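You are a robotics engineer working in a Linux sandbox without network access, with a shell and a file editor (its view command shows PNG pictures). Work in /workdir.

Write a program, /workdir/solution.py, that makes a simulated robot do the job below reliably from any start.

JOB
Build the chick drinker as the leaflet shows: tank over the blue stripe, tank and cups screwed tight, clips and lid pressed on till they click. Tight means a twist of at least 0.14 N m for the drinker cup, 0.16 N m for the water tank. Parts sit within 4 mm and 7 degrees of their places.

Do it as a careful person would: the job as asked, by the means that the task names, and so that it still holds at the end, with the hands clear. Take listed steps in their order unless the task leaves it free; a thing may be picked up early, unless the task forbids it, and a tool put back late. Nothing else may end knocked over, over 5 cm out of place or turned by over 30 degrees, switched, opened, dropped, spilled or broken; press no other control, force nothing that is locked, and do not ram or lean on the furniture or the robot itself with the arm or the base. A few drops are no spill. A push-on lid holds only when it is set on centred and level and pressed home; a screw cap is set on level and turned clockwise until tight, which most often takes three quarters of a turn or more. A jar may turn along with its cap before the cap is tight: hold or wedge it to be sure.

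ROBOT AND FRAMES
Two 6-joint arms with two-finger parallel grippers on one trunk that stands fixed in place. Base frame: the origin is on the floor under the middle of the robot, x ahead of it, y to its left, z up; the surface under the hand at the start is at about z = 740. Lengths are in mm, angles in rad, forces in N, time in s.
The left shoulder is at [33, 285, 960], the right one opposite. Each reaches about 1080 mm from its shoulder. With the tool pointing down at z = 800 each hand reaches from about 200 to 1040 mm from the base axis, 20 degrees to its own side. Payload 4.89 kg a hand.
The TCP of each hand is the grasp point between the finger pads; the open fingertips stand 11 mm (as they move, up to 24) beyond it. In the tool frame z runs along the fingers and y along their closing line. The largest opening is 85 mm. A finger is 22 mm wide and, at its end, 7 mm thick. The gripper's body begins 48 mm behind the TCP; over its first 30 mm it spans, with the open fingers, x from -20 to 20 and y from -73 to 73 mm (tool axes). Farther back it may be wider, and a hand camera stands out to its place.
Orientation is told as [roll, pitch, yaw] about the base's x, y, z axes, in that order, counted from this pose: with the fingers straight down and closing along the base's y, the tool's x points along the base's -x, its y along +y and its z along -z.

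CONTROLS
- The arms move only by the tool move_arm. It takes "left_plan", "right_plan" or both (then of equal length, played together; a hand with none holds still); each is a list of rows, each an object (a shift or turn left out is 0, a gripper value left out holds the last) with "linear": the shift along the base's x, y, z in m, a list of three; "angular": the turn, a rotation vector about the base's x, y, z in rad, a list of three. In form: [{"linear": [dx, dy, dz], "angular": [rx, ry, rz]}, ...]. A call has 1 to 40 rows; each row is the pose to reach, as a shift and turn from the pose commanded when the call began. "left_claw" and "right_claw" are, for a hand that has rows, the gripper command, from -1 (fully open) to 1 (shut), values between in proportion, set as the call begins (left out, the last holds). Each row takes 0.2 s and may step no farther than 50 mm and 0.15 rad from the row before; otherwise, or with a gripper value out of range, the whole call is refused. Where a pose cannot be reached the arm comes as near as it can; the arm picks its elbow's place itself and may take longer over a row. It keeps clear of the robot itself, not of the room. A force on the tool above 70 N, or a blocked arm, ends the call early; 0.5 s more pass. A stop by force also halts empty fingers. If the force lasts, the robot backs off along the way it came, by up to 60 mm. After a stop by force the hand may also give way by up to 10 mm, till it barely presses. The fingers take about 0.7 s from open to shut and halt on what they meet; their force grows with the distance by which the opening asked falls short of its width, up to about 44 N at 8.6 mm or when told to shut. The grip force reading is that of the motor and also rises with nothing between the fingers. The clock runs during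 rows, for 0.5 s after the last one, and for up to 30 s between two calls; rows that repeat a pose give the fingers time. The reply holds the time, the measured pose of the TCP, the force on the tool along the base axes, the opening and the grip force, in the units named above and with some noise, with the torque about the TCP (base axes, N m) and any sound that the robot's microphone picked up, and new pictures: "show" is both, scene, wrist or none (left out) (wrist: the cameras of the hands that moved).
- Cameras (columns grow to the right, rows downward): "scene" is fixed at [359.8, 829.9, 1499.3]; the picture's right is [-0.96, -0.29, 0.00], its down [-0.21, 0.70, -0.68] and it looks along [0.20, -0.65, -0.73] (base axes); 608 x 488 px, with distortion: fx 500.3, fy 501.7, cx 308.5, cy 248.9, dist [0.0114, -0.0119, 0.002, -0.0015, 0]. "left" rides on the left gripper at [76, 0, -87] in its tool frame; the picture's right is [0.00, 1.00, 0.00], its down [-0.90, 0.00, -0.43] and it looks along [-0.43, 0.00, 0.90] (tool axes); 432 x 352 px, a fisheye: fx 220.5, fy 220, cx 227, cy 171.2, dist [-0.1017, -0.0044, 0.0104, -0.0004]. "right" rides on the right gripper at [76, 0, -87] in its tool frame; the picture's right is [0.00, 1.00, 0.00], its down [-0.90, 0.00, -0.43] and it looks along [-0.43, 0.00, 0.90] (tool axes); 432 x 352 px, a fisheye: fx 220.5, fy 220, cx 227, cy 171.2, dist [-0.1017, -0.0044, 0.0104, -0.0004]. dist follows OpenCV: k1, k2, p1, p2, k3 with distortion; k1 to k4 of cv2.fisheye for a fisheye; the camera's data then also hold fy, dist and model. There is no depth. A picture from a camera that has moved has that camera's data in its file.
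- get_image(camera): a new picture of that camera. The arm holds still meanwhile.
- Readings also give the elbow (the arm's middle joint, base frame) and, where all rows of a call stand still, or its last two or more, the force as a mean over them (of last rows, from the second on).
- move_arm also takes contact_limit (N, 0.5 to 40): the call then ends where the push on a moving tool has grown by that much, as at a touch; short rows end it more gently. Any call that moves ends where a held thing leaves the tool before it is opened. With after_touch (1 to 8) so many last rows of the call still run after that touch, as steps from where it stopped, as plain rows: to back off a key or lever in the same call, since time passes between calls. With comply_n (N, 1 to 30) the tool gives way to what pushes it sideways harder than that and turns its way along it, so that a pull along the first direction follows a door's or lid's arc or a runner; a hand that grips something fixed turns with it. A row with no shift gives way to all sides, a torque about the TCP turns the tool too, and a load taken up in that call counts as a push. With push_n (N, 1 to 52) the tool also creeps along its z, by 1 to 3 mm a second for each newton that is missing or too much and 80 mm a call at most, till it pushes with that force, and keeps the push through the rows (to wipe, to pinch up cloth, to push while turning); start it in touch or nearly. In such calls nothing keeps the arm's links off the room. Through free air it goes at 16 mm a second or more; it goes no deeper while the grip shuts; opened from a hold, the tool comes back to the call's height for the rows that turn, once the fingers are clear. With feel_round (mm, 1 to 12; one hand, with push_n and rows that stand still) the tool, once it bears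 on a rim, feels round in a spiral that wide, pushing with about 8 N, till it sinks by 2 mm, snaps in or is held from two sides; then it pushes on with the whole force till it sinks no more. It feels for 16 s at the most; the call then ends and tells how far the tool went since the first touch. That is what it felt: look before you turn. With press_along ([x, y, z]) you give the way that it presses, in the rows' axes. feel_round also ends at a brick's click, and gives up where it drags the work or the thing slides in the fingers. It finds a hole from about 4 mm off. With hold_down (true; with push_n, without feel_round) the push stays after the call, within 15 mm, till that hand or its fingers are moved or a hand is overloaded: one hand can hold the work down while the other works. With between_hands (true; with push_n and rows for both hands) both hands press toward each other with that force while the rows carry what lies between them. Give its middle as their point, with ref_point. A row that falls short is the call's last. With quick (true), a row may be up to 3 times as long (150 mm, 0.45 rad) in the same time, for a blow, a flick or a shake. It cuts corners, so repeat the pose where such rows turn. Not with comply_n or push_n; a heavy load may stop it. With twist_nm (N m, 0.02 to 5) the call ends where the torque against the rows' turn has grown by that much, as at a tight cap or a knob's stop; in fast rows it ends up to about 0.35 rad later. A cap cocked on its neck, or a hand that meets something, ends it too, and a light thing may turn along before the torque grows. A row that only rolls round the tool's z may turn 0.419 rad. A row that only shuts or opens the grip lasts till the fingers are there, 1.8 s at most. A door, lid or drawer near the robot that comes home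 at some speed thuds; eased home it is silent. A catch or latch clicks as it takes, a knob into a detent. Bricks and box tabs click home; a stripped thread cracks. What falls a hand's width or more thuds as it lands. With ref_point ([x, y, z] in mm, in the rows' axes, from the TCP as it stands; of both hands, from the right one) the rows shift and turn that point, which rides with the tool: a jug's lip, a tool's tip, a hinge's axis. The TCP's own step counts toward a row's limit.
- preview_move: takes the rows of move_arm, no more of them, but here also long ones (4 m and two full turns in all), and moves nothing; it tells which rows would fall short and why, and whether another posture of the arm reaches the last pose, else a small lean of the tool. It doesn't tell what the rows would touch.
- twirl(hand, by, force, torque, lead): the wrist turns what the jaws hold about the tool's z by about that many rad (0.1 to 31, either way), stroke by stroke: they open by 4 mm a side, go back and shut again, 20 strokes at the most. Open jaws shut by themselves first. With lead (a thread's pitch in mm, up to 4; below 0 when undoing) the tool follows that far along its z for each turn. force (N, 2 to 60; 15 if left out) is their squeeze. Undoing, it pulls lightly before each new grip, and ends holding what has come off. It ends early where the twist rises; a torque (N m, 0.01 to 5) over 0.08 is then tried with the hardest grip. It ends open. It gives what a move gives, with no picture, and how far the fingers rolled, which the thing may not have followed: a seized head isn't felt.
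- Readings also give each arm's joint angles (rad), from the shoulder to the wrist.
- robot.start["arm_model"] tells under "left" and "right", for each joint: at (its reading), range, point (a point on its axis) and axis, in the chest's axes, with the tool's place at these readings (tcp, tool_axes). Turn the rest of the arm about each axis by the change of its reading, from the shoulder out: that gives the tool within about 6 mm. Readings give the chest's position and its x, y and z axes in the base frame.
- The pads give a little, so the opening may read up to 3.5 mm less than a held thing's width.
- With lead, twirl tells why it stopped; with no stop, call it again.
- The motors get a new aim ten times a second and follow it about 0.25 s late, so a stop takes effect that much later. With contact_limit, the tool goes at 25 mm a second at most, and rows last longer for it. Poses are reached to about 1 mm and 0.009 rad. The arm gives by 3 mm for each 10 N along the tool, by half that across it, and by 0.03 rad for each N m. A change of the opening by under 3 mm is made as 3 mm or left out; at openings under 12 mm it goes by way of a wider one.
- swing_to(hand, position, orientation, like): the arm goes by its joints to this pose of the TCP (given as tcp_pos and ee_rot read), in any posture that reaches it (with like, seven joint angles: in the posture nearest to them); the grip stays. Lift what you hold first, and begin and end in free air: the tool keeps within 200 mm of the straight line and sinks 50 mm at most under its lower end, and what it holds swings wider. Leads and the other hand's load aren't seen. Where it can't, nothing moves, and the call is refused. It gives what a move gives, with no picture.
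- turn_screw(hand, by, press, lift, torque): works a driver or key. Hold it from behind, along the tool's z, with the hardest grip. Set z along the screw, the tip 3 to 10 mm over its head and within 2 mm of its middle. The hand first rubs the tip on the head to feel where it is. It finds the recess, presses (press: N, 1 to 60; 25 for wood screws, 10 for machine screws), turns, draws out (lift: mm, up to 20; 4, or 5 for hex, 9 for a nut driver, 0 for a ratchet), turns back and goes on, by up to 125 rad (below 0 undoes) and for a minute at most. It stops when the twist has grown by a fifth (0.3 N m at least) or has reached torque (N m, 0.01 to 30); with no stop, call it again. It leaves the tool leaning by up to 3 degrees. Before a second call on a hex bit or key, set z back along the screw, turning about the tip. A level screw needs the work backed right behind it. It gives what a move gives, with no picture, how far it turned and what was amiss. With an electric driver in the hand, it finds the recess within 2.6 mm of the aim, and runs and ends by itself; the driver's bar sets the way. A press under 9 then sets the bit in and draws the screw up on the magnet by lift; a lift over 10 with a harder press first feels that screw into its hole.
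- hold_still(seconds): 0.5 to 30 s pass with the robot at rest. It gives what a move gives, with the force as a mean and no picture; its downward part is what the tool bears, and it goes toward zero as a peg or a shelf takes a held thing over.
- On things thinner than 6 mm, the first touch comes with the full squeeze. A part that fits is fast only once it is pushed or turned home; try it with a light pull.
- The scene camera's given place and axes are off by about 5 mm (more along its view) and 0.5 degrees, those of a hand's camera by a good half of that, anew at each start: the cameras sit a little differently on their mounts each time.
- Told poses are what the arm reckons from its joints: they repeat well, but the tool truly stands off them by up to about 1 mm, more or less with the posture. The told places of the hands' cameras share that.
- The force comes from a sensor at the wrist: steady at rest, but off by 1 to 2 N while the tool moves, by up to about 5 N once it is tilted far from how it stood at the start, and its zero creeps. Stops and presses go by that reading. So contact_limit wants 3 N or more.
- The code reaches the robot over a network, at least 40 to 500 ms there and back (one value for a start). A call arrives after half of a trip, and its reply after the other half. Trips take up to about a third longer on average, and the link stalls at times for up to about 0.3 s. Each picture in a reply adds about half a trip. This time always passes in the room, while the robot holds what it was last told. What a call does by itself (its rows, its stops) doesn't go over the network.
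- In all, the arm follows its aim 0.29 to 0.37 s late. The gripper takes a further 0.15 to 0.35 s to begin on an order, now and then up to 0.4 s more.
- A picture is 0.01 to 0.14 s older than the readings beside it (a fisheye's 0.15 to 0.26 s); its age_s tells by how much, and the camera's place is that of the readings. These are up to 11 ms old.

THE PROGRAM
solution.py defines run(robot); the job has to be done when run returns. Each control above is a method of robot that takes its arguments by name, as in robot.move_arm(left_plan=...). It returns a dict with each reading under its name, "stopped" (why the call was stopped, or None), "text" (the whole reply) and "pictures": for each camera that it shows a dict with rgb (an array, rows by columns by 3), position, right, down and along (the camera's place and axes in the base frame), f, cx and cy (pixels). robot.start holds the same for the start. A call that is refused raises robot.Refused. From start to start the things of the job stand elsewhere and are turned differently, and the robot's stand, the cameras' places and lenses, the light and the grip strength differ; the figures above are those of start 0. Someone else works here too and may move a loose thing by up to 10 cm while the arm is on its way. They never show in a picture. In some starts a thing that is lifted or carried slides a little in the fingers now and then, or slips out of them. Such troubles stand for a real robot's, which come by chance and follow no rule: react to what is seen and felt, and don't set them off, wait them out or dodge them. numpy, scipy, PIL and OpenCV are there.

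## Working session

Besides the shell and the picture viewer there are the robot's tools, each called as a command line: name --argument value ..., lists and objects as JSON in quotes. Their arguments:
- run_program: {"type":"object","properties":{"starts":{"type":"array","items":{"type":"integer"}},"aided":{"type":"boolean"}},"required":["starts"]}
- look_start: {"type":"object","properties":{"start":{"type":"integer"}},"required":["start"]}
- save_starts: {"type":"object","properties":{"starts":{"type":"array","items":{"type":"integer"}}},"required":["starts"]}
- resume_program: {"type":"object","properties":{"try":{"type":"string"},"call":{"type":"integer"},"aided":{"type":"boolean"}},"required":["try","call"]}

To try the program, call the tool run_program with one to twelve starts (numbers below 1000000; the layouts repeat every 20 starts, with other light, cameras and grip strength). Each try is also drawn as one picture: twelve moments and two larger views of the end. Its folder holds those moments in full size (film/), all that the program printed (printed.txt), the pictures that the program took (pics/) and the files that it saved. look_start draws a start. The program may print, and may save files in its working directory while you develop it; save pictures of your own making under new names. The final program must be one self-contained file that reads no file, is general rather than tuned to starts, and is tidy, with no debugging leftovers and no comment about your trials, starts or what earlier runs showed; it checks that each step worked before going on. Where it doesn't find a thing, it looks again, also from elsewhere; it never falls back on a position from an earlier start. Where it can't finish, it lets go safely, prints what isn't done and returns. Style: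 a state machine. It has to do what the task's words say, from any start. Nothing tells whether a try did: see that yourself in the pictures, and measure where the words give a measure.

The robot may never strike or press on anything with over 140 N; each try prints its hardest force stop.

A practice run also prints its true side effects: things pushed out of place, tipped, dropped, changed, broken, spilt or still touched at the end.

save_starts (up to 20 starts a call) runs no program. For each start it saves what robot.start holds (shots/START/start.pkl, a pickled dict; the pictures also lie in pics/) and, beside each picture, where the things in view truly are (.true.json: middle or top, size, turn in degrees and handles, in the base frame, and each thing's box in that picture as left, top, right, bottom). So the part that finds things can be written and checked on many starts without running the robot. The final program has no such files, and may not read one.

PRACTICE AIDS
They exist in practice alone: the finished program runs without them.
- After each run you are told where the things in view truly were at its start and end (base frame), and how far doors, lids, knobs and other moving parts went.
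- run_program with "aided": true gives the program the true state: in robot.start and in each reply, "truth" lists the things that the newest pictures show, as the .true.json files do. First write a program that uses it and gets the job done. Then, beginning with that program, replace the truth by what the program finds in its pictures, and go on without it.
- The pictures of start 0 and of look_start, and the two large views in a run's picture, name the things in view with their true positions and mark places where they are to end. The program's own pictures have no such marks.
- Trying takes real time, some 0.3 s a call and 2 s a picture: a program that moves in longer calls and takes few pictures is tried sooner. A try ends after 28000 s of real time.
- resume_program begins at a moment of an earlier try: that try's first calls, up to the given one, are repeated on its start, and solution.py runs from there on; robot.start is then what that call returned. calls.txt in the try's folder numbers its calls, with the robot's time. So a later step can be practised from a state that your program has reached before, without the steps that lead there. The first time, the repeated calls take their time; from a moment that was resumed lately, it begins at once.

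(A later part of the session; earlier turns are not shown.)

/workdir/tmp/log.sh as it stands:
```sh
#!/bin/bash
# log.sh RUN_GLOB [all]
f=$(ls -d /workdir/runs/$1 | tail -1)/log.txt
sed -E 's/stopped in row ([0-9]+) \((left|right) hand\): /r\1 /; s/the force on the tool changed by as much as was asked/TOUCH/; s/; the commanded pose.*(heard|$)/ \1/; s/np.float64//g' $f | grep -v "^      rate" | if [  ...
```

run_program --starts '[71,73,74,76,88,89,90,92,95,97,98,99]'

```text
start 71: the program ran to its end; ended at 216 s after 78 calls; force stops 0; side effects: none; picture: runs/035_start71/film.png
truly, at the start (base frame, mm): square pipe middle [482.0, 370.0, 755.0], turned -86.0 degrees; end plug middle [751.0, 536.0, 752.0], turned -84.0 degrees; end plug middle [690.0, 559.0, 752.0], turned 64.0 degrees; cup float middle [492.0, 33.0, 761.0], turned -156.0 degrees; cup float middle [753.0, -47.0, 761.0], turned 96.0 degrees; cup float middle [463.0, -46.0, 761.0], turned -3.0 degrees; tank strainer middle [717.0, -355.0, 760.0], turned 100.0 degrees; saddle clip middle [570.0, 207.0, 749.0], turned -16.0 degrees; saddle clip middle [681.0, 416.0, 749.0], turned -130.0 degrees; drinker cup middle [821.0, -221.0, 759.0], turned -84.0 degrees; drinker cup middle [730.0, -116.0, 759.0], turned 149.0 degrees; drinker cup middle [553.0, -208.0, 759.0], turned 48.0 degrees; water tank middle [610.0, 5.0, 810.0], turned -34.0 degrees; tank lid middle [767.0, 383.0, 754.0], turned 144.0 degrees; drinker stand middle [735.0, 180.0, 779.0], turned -90.0 degrees
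truly, at the end (base frame, mm): square pipe middle [670.0, 203.0, 755.0], turned -89.0 degrees; end plug middle [751.0, 536.0, 752.0], turned -84.0 degrees; end plug middle [690.0, 559.0, 752.0], turned 64.0 degrees; cup float middle [492.0, 33.0, 761.0], turned -156.0 degrees; cup float middle [753.0, -47.0, 761.0], turned 96.0 degrees; cup float middle [463.0, -46.0, 761.0], turned -3.0 degrees; tank strainer middle [717.0, -355.0, 760.0], turned 100.0 degrees; saddle clip middle [570.0, 207.0, 749.0], turned -16.0 degrees; saddle clip middle [681.0, 416.0, 749.0], turned -130.0 degrees; drinker cup middle [821.0, -221.0, 759.0], turned -84.0 degrees; drinker cup middle [730.0, -116.0, 759.0], turned 149.0 degrees; drinker cup middle [553.0, -208.0, 759.0], turned 48.0 degrees; water tank middle [610.0, 5.0, 810.0], turned -34.0 degrees; tank lid middle [767.0, 383.0, 754.0], turned 144.0 degrees; drinker stand middle [735.0, 180.0, 779.0], turned -90.0 degrees
align: the pipe has left the fingers
plan: found no way to take a pipe to its place
Not done: pipe, clip, clip, plug, plug, cup, cup, cup, float, float, float, tank, strainer, lid.

start 73: the program ran to its end; ended at 1396 s after 547 calls; force stops 0; side effects: none; picture: runs/035_start73/film.png
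truly, at the start (base frame, mm): square pipe middle [669.0, 272.0, 755.0], turned 94.0 degrees; end plug middle [807.0, 606.0, 752.0], turned 173.0 degrees; end plug middle [514.0, 483.0, 752.0], turned -118.0 degrees; cup float middle [884.0, 140.0, 761.0], turned 166.0 degrees; cup float middle [549.0, 39.0, 761.0], turned -102.0 degrees; cup float middle [511.0, -115.0, 761.0], turned -6.0 degrees; tank strainer middle [741.0, -28.0, 760.0], turned 19.0 degrees; saddle clip middle [805.0, 418.0, 749.0], turned -56.0 degrees; saddle clip middle [717.0, 492.0, 749.0], turned 172.0 degrees; drinker cup middle [903.0, -95.0, 759.0], turned -25.0 degrees; drinker cup middle [877.0, 24.0, 759.0], turned -150.0 degrees; drinker cup middle [555.0, 133.0, 759.0], turned -97.0 degrees; water tank middle [992.0, -163.0, 810.0], turned 42.0 degrees; tank lid middle [902.0, 312.0, 754.0], turned -39.0 degrees; drinker stand middle [785.0, 230.0, 779.0], turned -90.0 degrees
truly, at the end (base frame, mm): square pipe middle [785.0, 229.0, 811.0], turned -90.0 degrees; end plug middle [785.0, 392.0, 807.0], turned 90.0 degrees; end plug middle [784.0, 67.0, 807.0], turned -90.0 degrees; cup float middle [785.0, 109.0, 855.0], turned -178.0 degrees; cup float middle [785.0, 189.0, 855.0], turned -76.0 degrees; cup float middle [784.0, 269.0, 855.0], turned 70.0 degrees; tank strainer middle [785.0, 351.0, 954.0], turned 109.0 degrees; saddle clip middle [785.0, 150.0, 814.0], turned -90.0 degrees; saddle clip middle [785.0, 310.0, 814.0], turned 90.0 degrees; drinker cup middle [785.0, 269.0, 837.0], turned -6.0 degrees; drinker cup middle [784.0, 109.0, 837.0], turned -121.0 degrees; drinker cup middle [785.0, 189.0, 837.0], turned -82.0 degrees; water tank middle [785.0,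 351.0, 888.0], turned 89.0 degrees; tank lid middle [785.0, 351.0, 981.0], turned -25.0 degrees; drinker stand middle [785.0, 230.0, 779.0], turned -90.0 degrees
The drinker is built.

start 74: the program ran to its end; ended at 1376 s after 534 calls; force stops 0; side effects: none; picture: runs/035_start74/film.png
truly, at the start (base frame, mm): square pipe middle [600.0, 259.0, 755.0], turned 97.0 degrees; end plug middle [962.0, 251.0, 752.0], turned 160.0 degrees; end plug middle [972.0, 537.0, 752.0], turned 53.0 degrees; cup float middle [675.0, -255.0, 761.0], turned -36.0 degrees; cup float middle [628.0, -194.0, 761.0], turned 88.0 degrees; cup float middle [784.0, -177.0, 761.0], turned -9.0 degrees; tank strainer middle [708.0, 124.0, 760.0], turned -173.0 degrees; saddle clip middle [887.0, 522.0, 749.0], turned -122.0 degrees; saddle clip middle [930.0, 377.0, 749.0], turned 47.0 degrees; drinker cup middle [686.0, 237.0, 759.0], turned 8.0 degrees; drinker cup middle [948.0, 180.0, 759.0], turned 72.0 degrees; drinker cup middle [868.0, -119.0, 759.0], turned -3.0 degrees; water tank middle [774.0, -41.0, 810.0], turned 81.0 degrees; tank lid middle [574.0, 484.0, 754.0], turned 5.0 degrees; drinker stand middle [835.0, 230.0, 779.0], turned -90.0 degrees
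truly, at the end (base frame, mm): square pipe middle [835.0, 229.0, 811.0], turned -90.0 degrees; end plug middle [836.0, 67.0, 807.0], turned -90.0 degrees; end plug middle [835.0, 392.0, 807.0], turned 90.0 degrees; cup float middle [835.0, 269.0, 855.0], turned -7.0 degrees; cup float middle [835.0, 189.0, 855.0], turned 118.0 degrees; cup float middle [836.0, 109.0, 855.0], turned -23.0 degrees; tank strainer middle [835.0, 351.0, 954.0], turned -108.0 degrees; saddle clip middle [835.0, 150.0, 814.0], turned -90.0 degrees; saddle clip middle [835.0, 310.0, 814.0], turned 90.0 degrees; drinker cup middle [835.0, 109.0, 837.0], turned 8.0 degrees; drinker cup middle [835.0, 189.0, 837.0], turned 57.0 degrees; drinker cup middle [835.0, 269.0, 837.0], turned -11.0 degrees; water tank middle [835.0, 351.0, 888.0], turned 144.0 degrees; tank lid middle [835.0, 351.0, 981.0], turned -10.0 degrees; drinker stand middle [835.0, 230.0, 779.0], turned -90.0 degrees
The drinker is built.

start 76: the program ran to its end; ended at 1488 s after 548 calls; force stops 0; side effects: none; picture: runs/035_start76/film.png
truly, at the start (base frame, mm): square pipe middle [570.0, 158.0, 755.0], turned -94.0 degrees; end plug middle [615.0, 360.0, 752.0], turned 128.0 degrees; end plug middle [452.0, 333.0, 752.0], turned 171.0 degrees; cup float middle [495.0, -279.0, 761.0], turned -175.0 degrees; cup float middle [700.0, -167.0, 761.0], turned 158.0 degrees; cup float middle [671.0, -98.0, 761.0], turned -31.0 degrees; tank strainer middle [479.0, -37.0, 760.0], turned 116.0 degrees; saddle clip middle [516.0, 379.0, 749.0], turned -31.0 degrees; saddle clip middle [400.0, 204.0, 749.0], turned -171.0 degrees; drinker cup middle [548.0, -219.0, 759.0], turned 89.0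 degrees; drinker cup middle [727.0, -236.0, 759.0], turned 168.0 degrees; drinker cup middle [640.0, -402.0, 759.0], turned 23.0 degrees; water tank middle [794.0, -30.0, 810.0], turned 31.0 degrees; tank lid middle [739.0, 466.0, 754.0], turned -153.0 degrees; drinker stand middle [685.0, 130.0, 779.0], turned -90.0 degrees; leaflet middle [959.0, 72.0, 873.0], turned -91.0 degrees
truly, at the end (base frame, mm): square pipe middle [685.0, 129.0, 811.0], turned -90.0 degrees; end plug middle [685.0, -33.0, 807.0], turned -90.0 degrees; end plug middle [685.0, 292.0, 807.0], turned 90.0 degrees; cup float middle [685.0, 169.0, 855.0], turned -129.0 degrees; cup float middle [685.0, 89.0, 855.0], turned 173.0 degrees; cup float middle [685.0, 10.0, 855.0], turned -1.0 degrees; tank strainer middle [684.0, 251.0, 954.0], turned 166.0 degrees; saddle clip middle [685.0, 210.0, 814.0], turned -90.0 degrees; saddle clip middle [685.0, 50.0, 814.0], turned 90.0 degrees; drinker cup middle [685.0, 89.0, 837.0], turned 119.0 degrees; drinker cup middle [685.0, 9.0, 837.0], turned -160.0 degrees; drinker cup middle [685.0, 169.0, 837.0], turned 65.0 degrees; water tank middle [685.0, 251.0, 888.0], turned 65.0 degrees; tank lid middle [684.0, 251.0, 981.0], turned -153.0 degrees; drinker stand middle [685.0, 130.0, 779.0], turned -90.0 degrees
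align: the pipe has left the fingers
align: the pipe has left the fingers
The drinker is built.

start 88: the program ran to its end; ended at 1645 s after 595 calls; force stops 0; side effects: none; picture: runs/035_start88/film.png
truly, at the start (base frame, mm): square pipe middle [536.0, 145.0, 755.0], turned -68.0 degrees; end plug middle [880.0, 326.0, 752.0], turned -141.0 degrees; end plug middle [490.0, 343.0, 752.0], turned 6.0 degrees; cup float middle [703.0, -226.0, 761.0], turned 35.0 degrees; cup float middle [816.0, -268.0, 761.0], turned 30.0 degrees; cup float middle [445.0, -265.0, 761.0], turned -6.0 degrees; tank strainer middle [688.0, -326.0, 760.0], turned -159.0 degrees; saddle clip middle [889.0, 250.0, 749.0], turned 87.0 degrees; saddle clip middle [653.0, 421.0, 749.0], turned -158.0 degrees; drinker cup middle [676.0, -133.0, 759.0], turned 173.0 degrees; drinker cup middle [840.0, -197.0, 759.0], turned -51.0 degrees; drinker cup middle [604.0, -246.0, 759.0], turned 27.0 degrees; water tank middle [833.0, -87.0, 810.0], turned -172.0 degrees; tank lid middle [717.0, 338.0, 754.0], turned -2.0 degrees; drinker stand middle [735.0, 80.0, 779.0], turned -90.0 degrees
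truly, at the end (base frame, mm): square pipe middle [735.0, 80.0, 811.0], turned -90.0 degrees; end plug middle [735.0, -83.0, 807.0], turned -90.0 degrees; end plug middle [735.0, 242.0, 807.0], turned 90.0 degrees; cup float middle [735.0, -40.0, 855.0], turned 80.0 degrees; cup float middle [734.0, 40.0, 855.0], turned 61.0 degrees; cup float middle [734.0, 119.0, 855.0], turned 13.0 degrees; tank strainer middle [734.0, 201.0, 954.0], turned -107.0 degrees; saddle clip middle [735.0, 160.0, 814.0], turned 90.0 degrees; saddle clip middle [735.0, 0.0, 814.0], turned 90.0 degrees; drinker cup middle [735.0, -40.0, 837.0], turned -168.0 degrees; drinker cup middle [735.0, 40.0, 837.0], turned -21.0 degrees; drinker cup middle [734.0, 120.0, 837.0], turned 58.0 degrees; water tank middle [734.0, 202.0, 888.0], turned -102.0 degrees; tank lid middle [734.0, 201.0, 981.0], turned -17.0 degrees; drinker stand middle [735.0, 80.0, 779.0], turned -90.0 degrees
align: the clip has left the fingers
grasp: the cup has left the fingers
Not done: clip.

start 89: the program ran to its end; ended at 1603 s after 603 calls; force stops 0; side effects: none; picture: runs/035_start89/film.png
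truly, at the start (base frame, mm): square pipe middle [601.0, 21.0, 755.0], turned 16.0 degrees; end plug middle [592.0, 171.0, 752.0], turned -37.0 degrees; end plug middle [605.0, 339.0, 752.0], turned -27.0 degrees; cup float middle [669.0, 126.0, 761.0], turned -112.0 degrees; cup float middle [816.0, -221.0, 761.0], turned 77.0 degrees; cup float middle [785.0, -164.0, 761.0], turned -89.0 degrees; tank strainer middle [833.0, -300.0, 760.0], turned -102.0 degrees; saddle clip middle [722.0, 212.0, 749.0], turned -145.0 degrees; saddle clip middle [924.0, 173.0, 749.0], turned 74.0 degrees; drinker cup middle [963.0, 99.0, 759.0], turned -73.0 degrees; drinker cup middle [715.0, -387.0, 759.0], turned 23.0 degrees; drinker cup middle [978.0, -316.0, 759.0], turned -179.0 degrees; water tank middle [698.0, -187.0, 810.0], turned -110.0 degrees; tank lid middle [984.0, 304.0, 754.0], turned 144.0 degrees; drinker stand middle [835.0, 80.0, 779.0], turned -90.0 degrees
truly, at the end (base frame, mm): square pipe middle [835.0, 80.0, 811.0], turned -90.0 degrees; end plug middle [836.0, -83.0, 807.0], turned -90.0 degrees; end plug middle [834.0, 242.0, 807.0], turned 90.0 degrees; cup float middle [835.0, 40.0, 855.0], turned -142.0 degrees; cup float middle [834.0, 120.0, 855.0], turned 126.0 degrees; cup float middle [836.0, -40.0, 855.0], turned -103.0 degrees; tank strainer middle [835.0, 201.0, 954.0], turned -30.0 degrees; saddle clip middle [835.0, 160.0, 814.0], turned -90.0 degrees; saddle clip middle [835.0, 0.0, 814.0], turned 90.0 degrees; drinker cup middle [835.0, 40.0, 837.0], turned -93.0 degrees; drinker cup middle [836.0, -40.0, 837.0], turned 68.0 degrees; drinker cup middle [835.0, 120.0, 837.0], turned -150.0 degrees; water tank middle [835.0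, 202.0, 888.0], turned -61.0 degrees; tank lid middle [835.0, 201.0, 981.0], turned 130.0 degrees; drinker stand middle [835.0, 80.0, 779.0], turned -90.0 degrees
The drinker is built.

start 90: the program ran to its end; ended at 1470 s after 533 calls; force stops 0; side effects: none; picture: runs/035_start90/film.png
truly, at the start (base frame, mm): square pipe middle [500.0, 198.0, 755.0], turned -155.0 degrees; end plug middle [816.0, 387.0, 752.0], turned -91.0 degrees; end plug middle [584.0, 451.0, 752.0], turned -126.0 degrees; cup float middle [829.0, 158.0, 761.0], turned -28.0 degrees; cup float middle [893.0, 11.0, 761.0], turned 114.0 degrees; cup float middle [822.0, -97.0, 761.0], turned 94.0 degrees; tank strainer middle [733.0, -225.0, 760.0], turned -141.0 degrees; saddle clip middle [630.0, 526.0, 749.0], turned -25.0 degrees; saddle clip middle [688.0, 423.0, 749.0], turned -166.0 degrees; drinker cup middle [522.0, 49.0, 759.0], turned 78.0 degrees; drinker cup middle [758.0, -98.0, 759.0], turned 77.0 degrees; drinker cup middle [493.0, -70.0, 759.0], turned -163.0 degrees; water tank middle [633.0, -280.0, 810.0], turned 169.0 degrees; tank lid middle [713.0, 589.0, 754.0], turned -177.0 degrees; drinker stand middle [735.0, 180.0, 779.0], turned -90.0 degrees
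truly, at the end (base frame, mm): square pipe middle [735.0, 179.0, 811.0], turned -90.0 degrees; end plug middle [735.0, 17.0, 807.0], turned -90.0 degrees; end plug middle [735.0, 342.0, 807.0], turned 90.0 degrees; cup float middle [735.0, 60.0, 855.0], turned 2.0 degrees; cup float middle [735.0, 140.0, 855.0], turned 114.0 degrees; cup float middle [735.0, 219.0, 855.0], turned 109.0 degrees; tank strainer middle [734.0, 301.0, 954.0], turned -96.0 degrees; saddle clip middle [735.0, 100.0, 814.0], turned -91.0 degrees; saddle clip middle [735.0, 260.0, 814.0], turned 90.0 degrees; drinker cup middle [735.0, 139.0, 837.0], turned 93.0 degrees; drinker cup middle [735.0, 59.0, 837.0], turned 122.0 degrees; drinker cup middle [735.0, 219.0, 837.0], turned -132.0 degrees; water tank middle [735.0, 301.0, 888.0], turned -128.0 degrees; tank lid middle [734.0, 301.0, 981.0], turned 153.0 degrees; drinker stand middle [735.0, 180.0, 779.0], turned -90.0 degrees
align: the tank has left the fingers
The drinker is built.

start 92: the program ran to its end; ended at 1475 s after 568 calls; force stops 0; side effects: none; picture: runs/035_start92/film.png
truly, at the start (base frame, mm): square pipe middle [727.0, 279.0, 755.0], turned -92.0 degrees; end plug middle [876.0, 603.0, 752.0], turned 147.0 degrees; end plug middle [956.0, 302.0, 752.0], turned -155.0 degrees; cup float middle [642.0, -47.0, 761.0], turned -58.0 degrees; cup float middle [749.0, 77.0, 761.0], turned 83.0 degrees; cup float middle [720.0, -93.0, 761.0], turned -136.0 degrees; tank strainer middle [749.0, 3.0, 760.0], turned 142.0 degrees; saddle clip middle [641.0, 425.0, 749.0], turned -41.0 degrees; saddle clip middle [824.0, 495.0, 749.0], turned 174.0 degrees; drinker cup middle [868.0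, -130.0, 759.0], turned -11.0 degrees; drinker cup middle [982.0, 189.0, 759.0], turned 95.0 degrees; drinker cup middle [882.0, -50.0, 759.0], turned 168.0 degrees; water tank middle [657.0, -263.0, 810.0], turned 27.0 degrees; tank lid middle [1103.0, 424.0, 754.0], turned -89.0 degrees; drinker stand middle [835.0, 230.0, 779.0], turned -90.0 degrees
truly, at the end (base frame, mm): square pipe middle [835.0, 229.0, 811.0], turned -90.0 degrees; end plug middle [834.0, 392.0, 807.0], turned 90.0 degrees; end plug middle [836.0, 67.0, 807.0], turned -90.0 degrees; cup float middle [834.0, 269.0, 855.0], turned 2.0 degrees; cup float middle [836.0, 110.0, 855.0], turned 129.0 degrees; cup float middle [836.0, 190.0, 855.0], turned -105.0 degrees; tank strainer middle [835.0, 351.0, 954.0], turned -158.0 degrees; saddle clip middle [835.0, 150.0, 814.0], turned -90.0 degrees; saddle clip middle [835.0, 310.0, 814.0], turned 91.0 degrees; drinker cup middle [835.0, 269.0, 837.0], turned -10.0 degrees; drinker cup middle [835.0, 109.0, 837.0], turned 57.0 degrees; drinker cup middle [835.0, 189.0, 837.0], turned -159.0 degrees; water tank middle [835.0, 351.0, 888.0], turned 87.0 degrees; tank lid middle [835.0, 351.0, 981.0], turned -95.0 degrees; drinker stand middle [835.0, 230.0, 779.0], turned -90.0 degrees
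The drinker is built.

start 95: the program ran to its end; ended at 1586 s after 633 calls; force stops 0; side effects: none; picture: runs/035_start95/film.png
truly, at the start (base frame, mm): square pipe middle [586.0, 277.0, 755.0], turned 117.0 degrees; end plug middle [917.0, 303.0, 752.0], turned 102.0 degrees; end plug middle [757.0, 468.0, 752.0], turned 114.0 degrees; cup float middle [596.0, -47.0, 761.0], turned -107.0 degrees; cup float middle [661.0, -320.0, 761.0], turned -24.0 degrees; cup float middle [915.0, -288.0, 761.0], turned -163.0 degrees; tank strainer middle [892.0, -109.0, 760.0], turned -30.0 degrees; saddle clip middle [763.0, 284.0, 749.0], turned -160.0 degrees; saddle clip middle [903.0, 453.0, 749.0], turned 8.0 degrees; drinker cup middle [701.0, -402.0, 759.0], turned 0.0 degrees; drinker cup middle [746.0, -183.0, 759.0], turned 60.0 degrees; drinker cup middle [660.0, -248.0, 759.0], turned 65.0 degrees; water tank middle [880.0, 144.0, 810.0], turned 2.0 degrees; tank lid middle [823.0, 298.0, 754.0], turned 98.0 degrees; drinker stand middle [785.0, 80.0, 779.0], turned -90.0 degrees
truly, at the end (base frame, mm): square pipe middle [784.0, 79.0, 811.0], turned -90.0 degrees; end plug middle [786.0, -84.0, 807.0], turned -90.0 degrees; end plug middle [783.0, 241.0, 807.0], turned 90.0 degrees; cup float middle [786.0, -41.0, 855.0], turned -76.0 degrees; cup float middle [783.0, 119.0, 855.0], turned 97.0 degrees; cup float middle [785.0, 39.0, 855.0], turned -132.0 degrees; tank strainer middle [783.0, 200.0, 954.0], turned 0.0 degrees; saddle clip middle [785.0, 0.0, 814.0], turned -90.0 degrees; saddle clip middle [783.0, 159.0, 814.0], turned -89.0 degrees; drinker cup middle [784.0, 119.0, 837.0], turned 72.0 degrees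; drinker cup middle [785.0, -41.0, 837.0], turned 91.0 degrees; drinker cup middle [784.0, 39.0, 837.0], turned 79.0 degrees; water tank middle [783.0, 201.0, 888.0], turned 20.0 degrees; tank lid middle [783.0, 200.0, 981.0], turned 97.0 degrees; drinker stand middle [784.0, 79.0, 779.0], turned -90.0 degrees
The drinker is built.

start 97: the program ran to its end; ended at 1594 s after 581 calls; force stops 0; side effects: none; picture: runs/035_start97/film.png
truly, at the start (base frame, mm): square pipe middle [542.0, 301.0, 755.0], turned -166.0 degrees; end plug middle [891.0, 239.0, 752.0], turned -164.0 degrees; end plug middle [690.0, 457.0, 752.0], turned 35.0 degrees; cup float middle [606.0, -153.0, 761.0], turned 171.0 degrees; cup float middle [921.0, -51.0, 761.0], turned 77.0 degrees; cup float middle [734.0, -173.0, 761.0], turned 58.0 degrees; tank strainer middle [792.0, -99.0, 760.0], turned -123.0 degrees; saddle clip middle [830.0, 534.0, 749.0], turned 39.0 degrees; saddle clip middle [709.0, 545.0, 749.0], turned 178.0 degrees; drinker cup middle [483.0, -44.0, 759.0], turned 151.0 degrees; drinker cup middle [834.0, 65.0, 759.0], turned 158.0 degrees; drinker cup middle [653.0, 131.0, 759.0], turned 156.0 degrees; water tank middle [890.0, -152.0, 810.0], turned 59.0 degrees; tank lid middle [911.0, 521.0, 754.0], turned 90.0 degrees; drinker stand middle [785.0, 280.0, 779.0], turned -90.0 degrees
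truly, at the end (base frame, mm): square pipe middle [785.0, 279.0, 811.0], turned -90.0 degrees; end plug middle [785.0, 117.0, 807.0], turned -90.0 degrees; end plug middle [785.0, 442.0, 807.0], turned 90.0 degrees; cup float middle [785.0, 239.0, 855.0], turned -144.0 degrees; cup float middle [785.0, 318.0, 855.0], turned 84.0 degrees; cup float middle [785.0, 159.0, 855.0], turned 88.0 degrees; tank strainer middle [785.0, 401.0, 954.0], turned -75.0 degrees; saddle clip middle [785.0, 200.0, 814.0], turned 90.0 degrees; saddle clip middle [785.0, 360.0, 814.0], turned 90.0 degrees; drinker cup middle [785.0, 319.0, 837.0], turned -179.0 degrees; drinker cup middle [785.0, 159.0, 837.0], turned 157.0 degrees; drinker cup middle [785.0, 239.0, 837.0], turned 171.0 degrees; water tank middle [785.0, 401.0, 888.0], turned 127.0 degrees; tank lid middle [785.0, 401.0, 981.0], turned 74.0 degrees; drinker stand middle [785.0, 280.0, 779.0], turned -90.0 degrees
grasp: the jaws did not shut on the clip
set_down: the float did not come to rest on the table
grasp: the strainer has left the fingers
The drinker is built.

start 98: the program ran to its end; ended at 1593 s after 605 calls; force stops 0; side effects: none; picture: runs/035_start98/film.png
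truly, at the start (base frame, mm): square pipe middle [740.0, 172.0, 755.0], turned -92.0 degrees; end plug middle [742.0, 401.0, 752.0], turned -153.0 degrees; end plug middle [991.0, 480.0, 752.0], turned -118.0 degrees; cup float middle [696.0, -129.0, 761.0], turned 4.0 degrees; cup float middle [589.0, -98.0, 761.0], turned -44.0 degrees; cup float middle [757.0, -48.0, 761.0], turned -109.0 degrees; tank strainer middle [952.0, -8.0, 760.0], turned -100.0 degrees; saddle clip middle [797.0, 287.0, 749.0], turned 57.0 degrees; saddle clip middle [674.0, 390.0, 749.0], turned 21.0 degrees; drinker cup middle [660.0, 33.0, 759.0], turned 54.0 degrees; drinker cup middle [878.0, -149.0, 759.0], turned 93.0 degrees; drinker cup middle [860.0, -244.0, 759.0], turned 86.0 degrees; water tank middle [853.0, 20.0, 810.0], turned 68.0 degrees; tank lid middle [876.0, 506.0, 754.0], turned -93.0 degrees
truly, at the end (base frame, mm): square pipe middle [885.0, 229.0, 811.0], turned -90.0 degrees; end plug middle [884.0, 67.0, 807.0], turned -90.0 degrees; end plug middle [887.0, 392.0, 807.0], turned 90.0 degrees; cup float middle [886.0, 188.0, 855.0], turned 4.0 degrees; cup float middle [885.0, 268.0, 855.0], turned 1.0 degrees; cup float middle [885.0, 108.0, 855.0], turned -94.0 degrees; tank strainer middle [886.0, 351.0, 954.0], turned -71.0 degrees; saddle clip middle [885.0, 150.0, 814.0], turned 89.0 degrees; saddle clip middle [886.0, 310.0, 814.0], turned 89.0 degrees; drinker cup middle [884.0, 109.0, 837.0], turned 69.0 degrees; drinker cup middle [885.0, 189.0, 837.0], turned 112.0 degrees; drinker cup middle [885.0, 269.0, 837.0], turned 130.0 degrees; water tank middle [886.0, 351.0, 888.0], turned 85.0 degrees; tank lid middle [886.0, 351.0, 981.0],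 turned -109.0 degrees; drinker stand middle [885.0, 230.0, 779.0], turned -90.0 degrees
grasp: the jaws did not shut on the cup
The drinker is built.

start 99: the program ran to its end; ended at 1519 s after 530 calls; force stops 0; side effects: none; picture: runs/035_start99/film.png
truly, at the start (base frame, mm): square pipe middle [590.0, 271.0, 755.0], turned 110.0 degrees; end plug middle [708.0, 542.0, 752.0], turned -154.0 degrees; end plug middle [506.0, 616.0, 752.0], turned -34.0 degrees; cup float middle [581.0, -105.0, 761.0], turned -25.0 degrees; cup float middle [762.0, -210.0, 761.0], turned -17.0 degrees; cup float middle [443.0, 39.0, 761.0], turned -83.0 degrees; tank strainer middle [812.0, -113.0, 760.0], turned 175.0 degrees; saddle clip middle [555.0, 561.0, 749.0], turned 120.0 degrees; saddle clip middle [706.0, 441.0, 749.0], turned -86.0 degrees; drinker cup middle [745.0, -1.0, 759.0], turned 12.0 degrees; drinker cup middle [667.0, -102.0, 759.0], turned 84.0 degrees; drinker cup middle [865.0, -233.0, 759.0], turned -35.0 degrees; water tank middle [848.0, 120.0, 810.0], turned -85.0 degrees; tank lid middle [635.0, 523.0, 754.0], turned 86.0 degrees; drinker stand middle [735.0, 230.0, 779.0], turned -90.0 degrees
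truly, at the end (base frame, mm): square pipe middle [734.0, 231.0, 811.0], turned -90.0 degrees; end plug middle [734.0, 68.0, 807.0], turned -90.0 degrees; end plug middle [734.0, 393.0, 807.0], turned 90.0 degrees; cup float middle [734.0, 111.0, 855.0], turned 6.0 degrees; cup float middle [734.0, 270.0, 855.0], turned 13.0 degrees; cup float middle [735.0, 190.0, 855.0], turned -70.0 degrees; tank strainer middle [734.0, 352.0, 954.0], turned -155.0 degrees; saddle clip middle [734.0, 151.0, 814.0], turned 89.0 degrees; saddle clip middle [735.0, 311.0, 814.0], turned -91.0 degrees; drinker cup middle [734.0, 111.0, 837.0], turned 11.0 degrees; drinker cup middle [734.0, 191.0, 837.0], turned 114.0 degrees; drinker cup middle [734.0, 271.0, 837.0], turned -19.0 degrees; water tank middle [734.0, 353.0, 888.0], turned -53.0 degrees; tank lid middle [734.0, 352.0, 981.0], turned 71.0 degrees; drinker stand middle [734.0, 231.0, 779.0], turned -90.0 degrees
grasp: the jaws did not shut on the clip
The drinker is built.
```

```bash
cd /workdir; tmp/log.sh 035_start71 all | cut -c1-200 | tail -42; echo ======; tmp/log.sh 035_start88 | cut -c1-200 | grep -n -B2 -A8 -E "TEND clip" | head -120
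```

```text
GRASP pipe
    #53 129s l <481.0 370.0 812.8 y-1.506 t-0.004> w36.0 F [-0.1  0.   0.3] T [ 0.01 -0.03  0.  ]  
    #54 131s l <481.9 369.7 811.9 y-1.512 t-0.004> w36.0 F [-0.1  0.3 -0.1] T [-0.05 -0.03  0.02]  
    #55 133s l <481.9 370.2 771.0 y-1.512 t-0.004> w36.0 F [-0.2  0.3  0.6] T [-0.04 -0.03  0.04] {'contact_limit': 8} 
    #56 135s l <481.5 370.0 771.0 y-1.512 t-0.004> w22.0 F [-0.6 -0.2  0.3] T [ 0.27 -0.01  0.1 ]  
    #57 137s l <481.3 370.2 838.4 y-1.512 t-0.003> w22.0 F [ 0.   0.1 -2.1] T [-0.01 -0.02 -0.01]  
ALIGN pipe
    #58 139s l <481.3 370.2 948.5 y-1.512 t-0.005> w22.0 F [ 0.   0.3 -2.7] T [-0.05  0.01 -0.01]  
    #59 142s l <701.1 170.3 949.1 y-1.562 t-0.002> w0.0 F [ 0.4  0.3 -0.5] T [-0.06  0.07  0.  ]  r14 the held thing left the tool 
TROUBLE the pipe has left the fingers
RECOVER pipe
  dropped pipe<701.1 170.4 918.1 y-1.562 t0.002> last held [481.28 370.22 948.51]
    #60 144s l <701.2 170.1 1017.2 y-1.562 t-0.002> w0.0 F [-0.2  0.2 -1.5] T [-0.02 -0.02 -0.02]  
PLAN pipe
SEARCH pipe
    #61 146s l <701.0 170.0 1029.7 y-1.562 t-0.003> w85.2 F [-0.1  0.1 -0.5] T [-0.02 -0.02  0.  ]  
    #62 149s l <639.2 297.5 1029.8 y-2.627 t-0.005> w85.2 F [ 0.5 -0.3 -0.7] T [0.04 0.06 0.01]  
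    #63 picture [ 0.28  0.68 -0.55]
    #64 154s l <544.4 299.1 1030.0 y-0.557 t-0.004> w85.2 F [ 0.3  0.4 -0.5] T [-0.05  0.06  0.  ]  
    #65 picture [-0.23  0.62 -0.57]
    #66 159s l <589.0 215.1 1030.2 y1.533 t-0.003> w85.2 F [ 0.6  0.7 -0.7] T [-0.11  0.1   0.  ]  
    #67 picture [ 0.46  0.76 -0.45]
      places 0.77 [664. 258. 755.] 0.32 [684. 270. 944.] -0.08 [683. 221. 928.] -0.09 [684. 232. 943.]
  truths [] suspects [('pipe', array([664.17, 257.59, 754.66])), ('pipe', array([684.46, 270.45, 943.88])), ('pipe', array([682.96, 220.66, 928.  ]))]
INSPECT pipe
    #68 162s l <689.3 208.7 1030.1 y2.039 t-0.006> w85.2 F [ 0.7  0.5 -0.7] T [-0.08  0.09 -0.01]  
    #69 164s l <688.2 208.7 869.8 y2.030 t-0.002> w85.2 F [ 0.4 -0.1  0.8] T [-0.01  0.05  0.02]  
    #70 picture [ 0.31  0.42 -0.6 ]
    #71 169s l <609.7 259.5 869.9 y-0.044 t-0.003> w85.2 F [ 0.5 -0.4 -0.3] T [0.07 0.05 0.01]  
    #72 picture [-0.44  0.58 -0.7 ]
    #73 174s l <692.7 304.7 869.9 y-2.126 t-0.003> w85.2 F [-0.4  0.1 -0.7] T [-0.04 -0.09  0.01]  
    #74 picture [ 0.29  0.87 -0.35]
  truths [] suspects [664.17 257.59 754.66]
      places 0.92 [670. 198. 772.] -0.13 [704. 262. 868.] -0.17 [716. 307. 908.]
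  identified 1.61 pipe<669.1 203.8 740.0 y-1.560 t0.000> [669.13 203.76 755.  ]
INSPECT pipe
PLAN pipe
FINISH pipe
    #75 205s l <693.4 305.0 1059.6 y-2.124 t-0.004> w85.2 F [ 0.  -0.3 -1. ] T [ 0.05 -0.02 -0.01]  
    #76 210s l <439.7 579.5 1060.5 y-0.005 t-0.003> w85.2 F [ 0.7 -0.8 -0.1] T [ 0.1   0.07 -0.01]  
    #77 211s r <439.3 -579.6 1090.3 y-0.005 t-0.002> w85.2 F [-0.1  0.1  0.5] T [-0.03 -0.01  0.  ]  
    #78 216s r <624.5 150.8 1089.7 y0.002 t-0.449> w85.2 F [ 0.5  0.8 -0.3] T [-0.14  0.01 -0.05]  
======
252-RELEASE tank
253-PLAN tank
254:TEND clip
255-PLAN clip
256:TEND clip
257-PLAN clip
258:TEND clip
259-PLAN clip
260:TEND clip
261-  stand 0.67 <734.5 82.2 740.0 y-1.567 t0.000> [0.22 0.85 0.  ]
262-  tend left lean 0.38 short -0.3 [0.59 0.17 0.08] True
263-PLAN clip
264-TEND plug
265-  stand 0.59 <734.2 81.9 740.0 y-1.561 t0.000> [ 0.66 -0.31  0.  ]
266-  tend left lean 0.00 short -2.5 [-2.53  0.07 -0.77] True
267-PLAN plug
268-TEND plug
```

View /workdir/runs/035_start71/film.png

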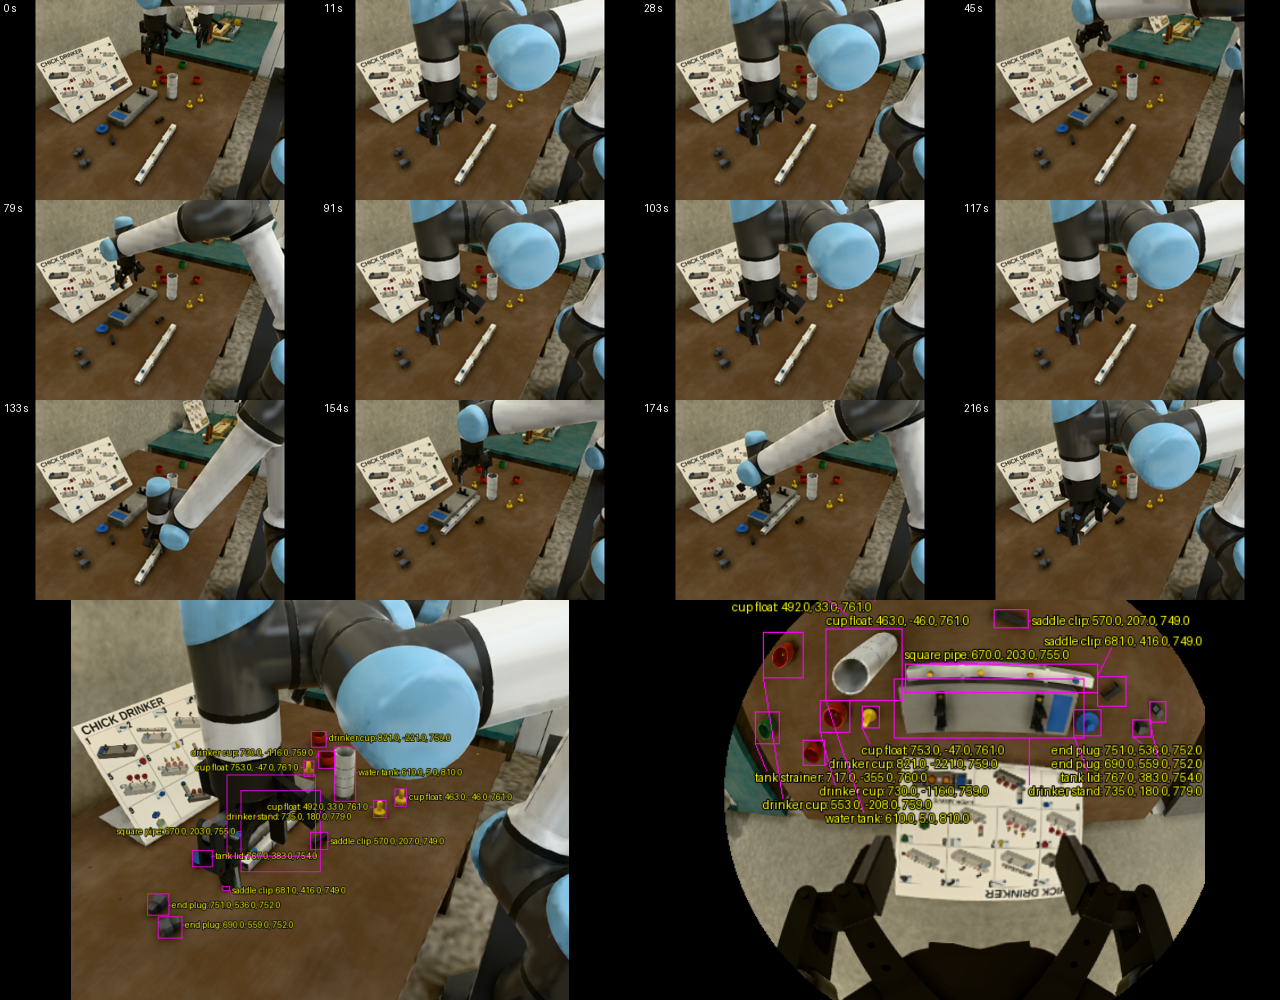

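```bash
cd /workdir; tmp/log.sh 035_start88 all | cut -c1-250 | grep -n -E "heard|^(TEND|SCREW|INSERT|PRESS|ALIGN|TROUBLE)" | tail -42; grep -c pop runs/035*/log.txt
```

```text
273:ALIGN plug
279:INSERT plug
309:TROUBLE the cup has left the fingers
356:ALIGN cup
363:INSERT cup
371:SCREW cup
378:TEND plug
393:TEND plug
424:ALIGN cup
431:INSERT cup
439:SCREW cup
445:TEND plug
459:TEND plug
493:ALIGN cup
500:INSERT cup
508:SCREW cup
515:TEND plug
529:TEND plug
560:ALIGN float
567:INSERT float
595:ALIGN float
602:INSERT float
631:ALIGN float
638:INSERT float
716:ALIGN tank
723:INSERT tank
731:SCREW tank
732:    #482 1373s l <734.9 202.0 952.5 y-2.785 t-0.006> w68.0 F [-0.8  0.   0. ] T [-0.01 -0.13  0.  ] {'by': 24.943951023931955, 'force': 20, 'torque': 0.28, 'lead': (1.5)}  heard: snap, snap fingers rolled: 17.977 strokes: 7
739:TEND clip
741:TEND clip
743:TEND clip
745:TEND clip
760:TEND plug
776:TEND plug
808:ALIGN strainer
814:INSERT strainer
841:ALIGN lid
847:INSERT lid
856:PRESS lid
861:    #565 1572s l <735.0 202.9 1005.2 y-2.087 t-0.005> w17.6 F [-1.6  0.7 12.4] T [0.05 0.02 0.  ]   heard: snap
867:TEND plug
882:TEND plug
runs/035_start71/log.txt:0
runs/035_start73/log.txt:0
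runs/035_start74/log.txt:0
runs/035_start76/log.txt:0
runs/035_start88/log.txt:1
runs/035_start89/log.txt:0
runs/035_start90/log.txt:0
runs/035_start92/log.txt:0
runs/035_start95/log.txt:1
runs/035_start97/log.txt:0
runs/035_start98/log.txt:0
runs/035_start99/log.txt:0
```

```bash
cd /workdir; for s in 97 98 99; do echo == $s; tmp/log.sh 035_start$s all | cut -c1-220 | grep -B9 -A3 -E "^TROUBLE the (jaws|float did)"; done
```

```text
== 97
    #67 picture [-0.41 -0.88 -0.4 ]
PLAN clip
  pick left clip<830.2 533.4 740.0 y0.673 t0.000> Grip(width=45, tips=5, along=0.0, turn=0.0, give=0.0) <830.2 533.4 766.0 y0.673 t-0.000> score 37.4 spot None
GRASP clip
    #68 159s l <829.9 532.6 808.7 y0.672 t-0.000> w59.7 F [0.6 0.1 0.7] T [-0.02  0.09  0.  ]  
    #69 161s l <830.0 534.2 807.8 y0.672 t-0.002> w59.7 F [0.6 0.1 0.6] T [-0.01  0.09  0.  ]  
    #70 163s l <830.0 533.3 766.2 y0.672 t-0.002> w59.7 F [0.  0.3 0.6] T [-0.02  0.    0.02] {'contact_limit': 8} 
    #71 165s l <830.0 533.3 766.3 y0.672 t-0.002> w0.0 F [0.  0.2 0.7] T [-0.01 -0.01  0.02]  
    #72 167s l <830.0 533.3 766.3 y0.672 t-0.002> w59.3 F [0.  0.  0.3] T [0.02 0.   0.02]  
TROUBLE the jaws did not shut on the clip
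RECOVER clip
    #73 169s l <829.9 533.2 834.4 y0.672 t-0.000> w59.3 F [ 0.1  0.  -0.2] T [0.   0.03 0.01]  
PLAN clip
--
    #367 1020s r <912.0 -57.0 858.5 y0.522 t-0.119> w12.7 F [ 0.2 -0.4  0.4] T [ 0.07  0.05 -0.01]  
SET_DOWN float
    #368 1022s r <889.3 -67.0 978.3 y0.522 t-0.119> w12.7 F [ 0.3 -0.2  0.4] T [ 0.05  0.06 -0.02]  
    #369 1025s r <649.2 0.1 978.7 y0.522 t-0.119> w12.7 F [ 0.4 -0.3  0.4] T [0.07 0.07 0.  ]  
    #370 1028s r <648.6 -0.7 851.3 y0.523 t-0.119> w12.7 F [ 0.1 -0.8  0.8] T [0.11 0.04 0.02]  
    #371 picture [-0.43 -0.29  0.08]
  held 1.14 slide 0.2 (1.14)
    #372 1031s r <648.8 -0.7 801.9 y0.523 t-0.119> w12.3 F [-0.1 -0.5  1. ] T [0.08 0.01 0.  ] {'contact_limit': 6} 
    #373 1032s r <648.8 -0.4 801.8 y0.523 t-0.119> w12.3 F [-0.1 -0.1  1.7] T [0.06 0.   0.  ] {'contact_limit': 4} r3 TOUCH 
TROUBLE the float did not come to rest on the table
RECOVER float
    #374 1034s r <648.6 -1.1 869.3 y0.521 t-0.119> w12.3 F [-0.1 -0.3  0.1] T [ 0.04 -0.01 -0.02]  
SET_DOWN float
== 98
    #331 picture [-0.93  0.43 -0.53]
PLAN cup
  pick left cup<590.4 59.6 740.0 y2.289 t0.000> Grip(width=50, tips=20, along=0.0, turn=0.0, give=0.0) <590.4 59.6 780.1 y-1.115 t-0.000> score 43.3 spot None
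GRASP cup
    #332 850s l <590.7 60.3 822.7 y-1.112 t-0.005> w64.4 F [ 0.4 -0.2  0.7] T [0.02 0.07 0.  ]  
    #333 851s l <591.0 59.2 821.6 y-1.112 t-0.006> w64.4 F [0.2 1.1 0.6] T [-0.14  0.05  0.  ]  
    #334 854s l <589.9 59.5 780.6 y-1.112 t-0.006> w64.4 F [0.4 0.1 0.1] T [-0.01  0.08 -0.01] {'contact_limit': 8} 
    #335 855s l <589.9 59.5 780.6 y-1.112 t-0.006> w0.0 F [0.3 0.1 0.2] T [-0.01  0.05 -0.01]  
    #336 857s l <589.9 59.5 780.6 y-1.112 t-0.006> w64.0 F [0.6 0.  0.2] T [0.  0.1 0. ]  
TROUBLE the jaws did not shut on the cup
RECOVER cup
    #337 859s l <589.5 59.5 848.2 y-1.112 t-0.009> w64.0 F [ 1.3 -0.1  0.4] T [ 0.03  0.2  -0.01]  
PLAN cup
== 99
    #101 picture [ 0.51  0.8  -0.62]
PLAN clip
  pick left clip<555.5 561.9 740.0 y2.096 t0.000> Grip(width=45, tips=5, along=0.0, turn=0.0, give=0.0) <555.5 561.9 766.0 y2.096 t-0.000> score 38.9 spot None
GRASP clip
    #102 223s l <555.3 562.0 807.7 y2.100 t-0.006> w58.9 F [0.4 0.1 0.4] T [-0.02  0.05  0.02]  
    #103 225s l <555.3 562.0 807.8 y2.091 t-0.006> w58.9 F [0.1 0.2 0.6] T [-0.03 -0.01  0.01]  
    #104 227s l <555.9 562.4 766.8 y2.091 t-0.006> w58.9 F [0.2 0.  0. ] T [-0.01  0.02  0.02] {'contact_limit': 8} 
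    #105 229s l <555.9 562.4 766.8 y2.091 t-0.006> w0.0 F [-0.1 -0.2 -0.3] T [ 0.03 -0.02  0.01]  
    #106 231s l <555.9 562.4 766.8 y2.091 t-0.006> w59.2 F [ 0.   0.3 -0.1] T [-0.04 -0.01  0.02]  
TROUBLE the jaws did not shut on the clip
RECOVER clip
    #107 233s l <555.5 562.1 834.9 y2.091 t-0.006> w59.2 F [ 0.1 -0.2 -0.8] T [ 0.03 -0.01  0.  ]  
PLAN clip
```

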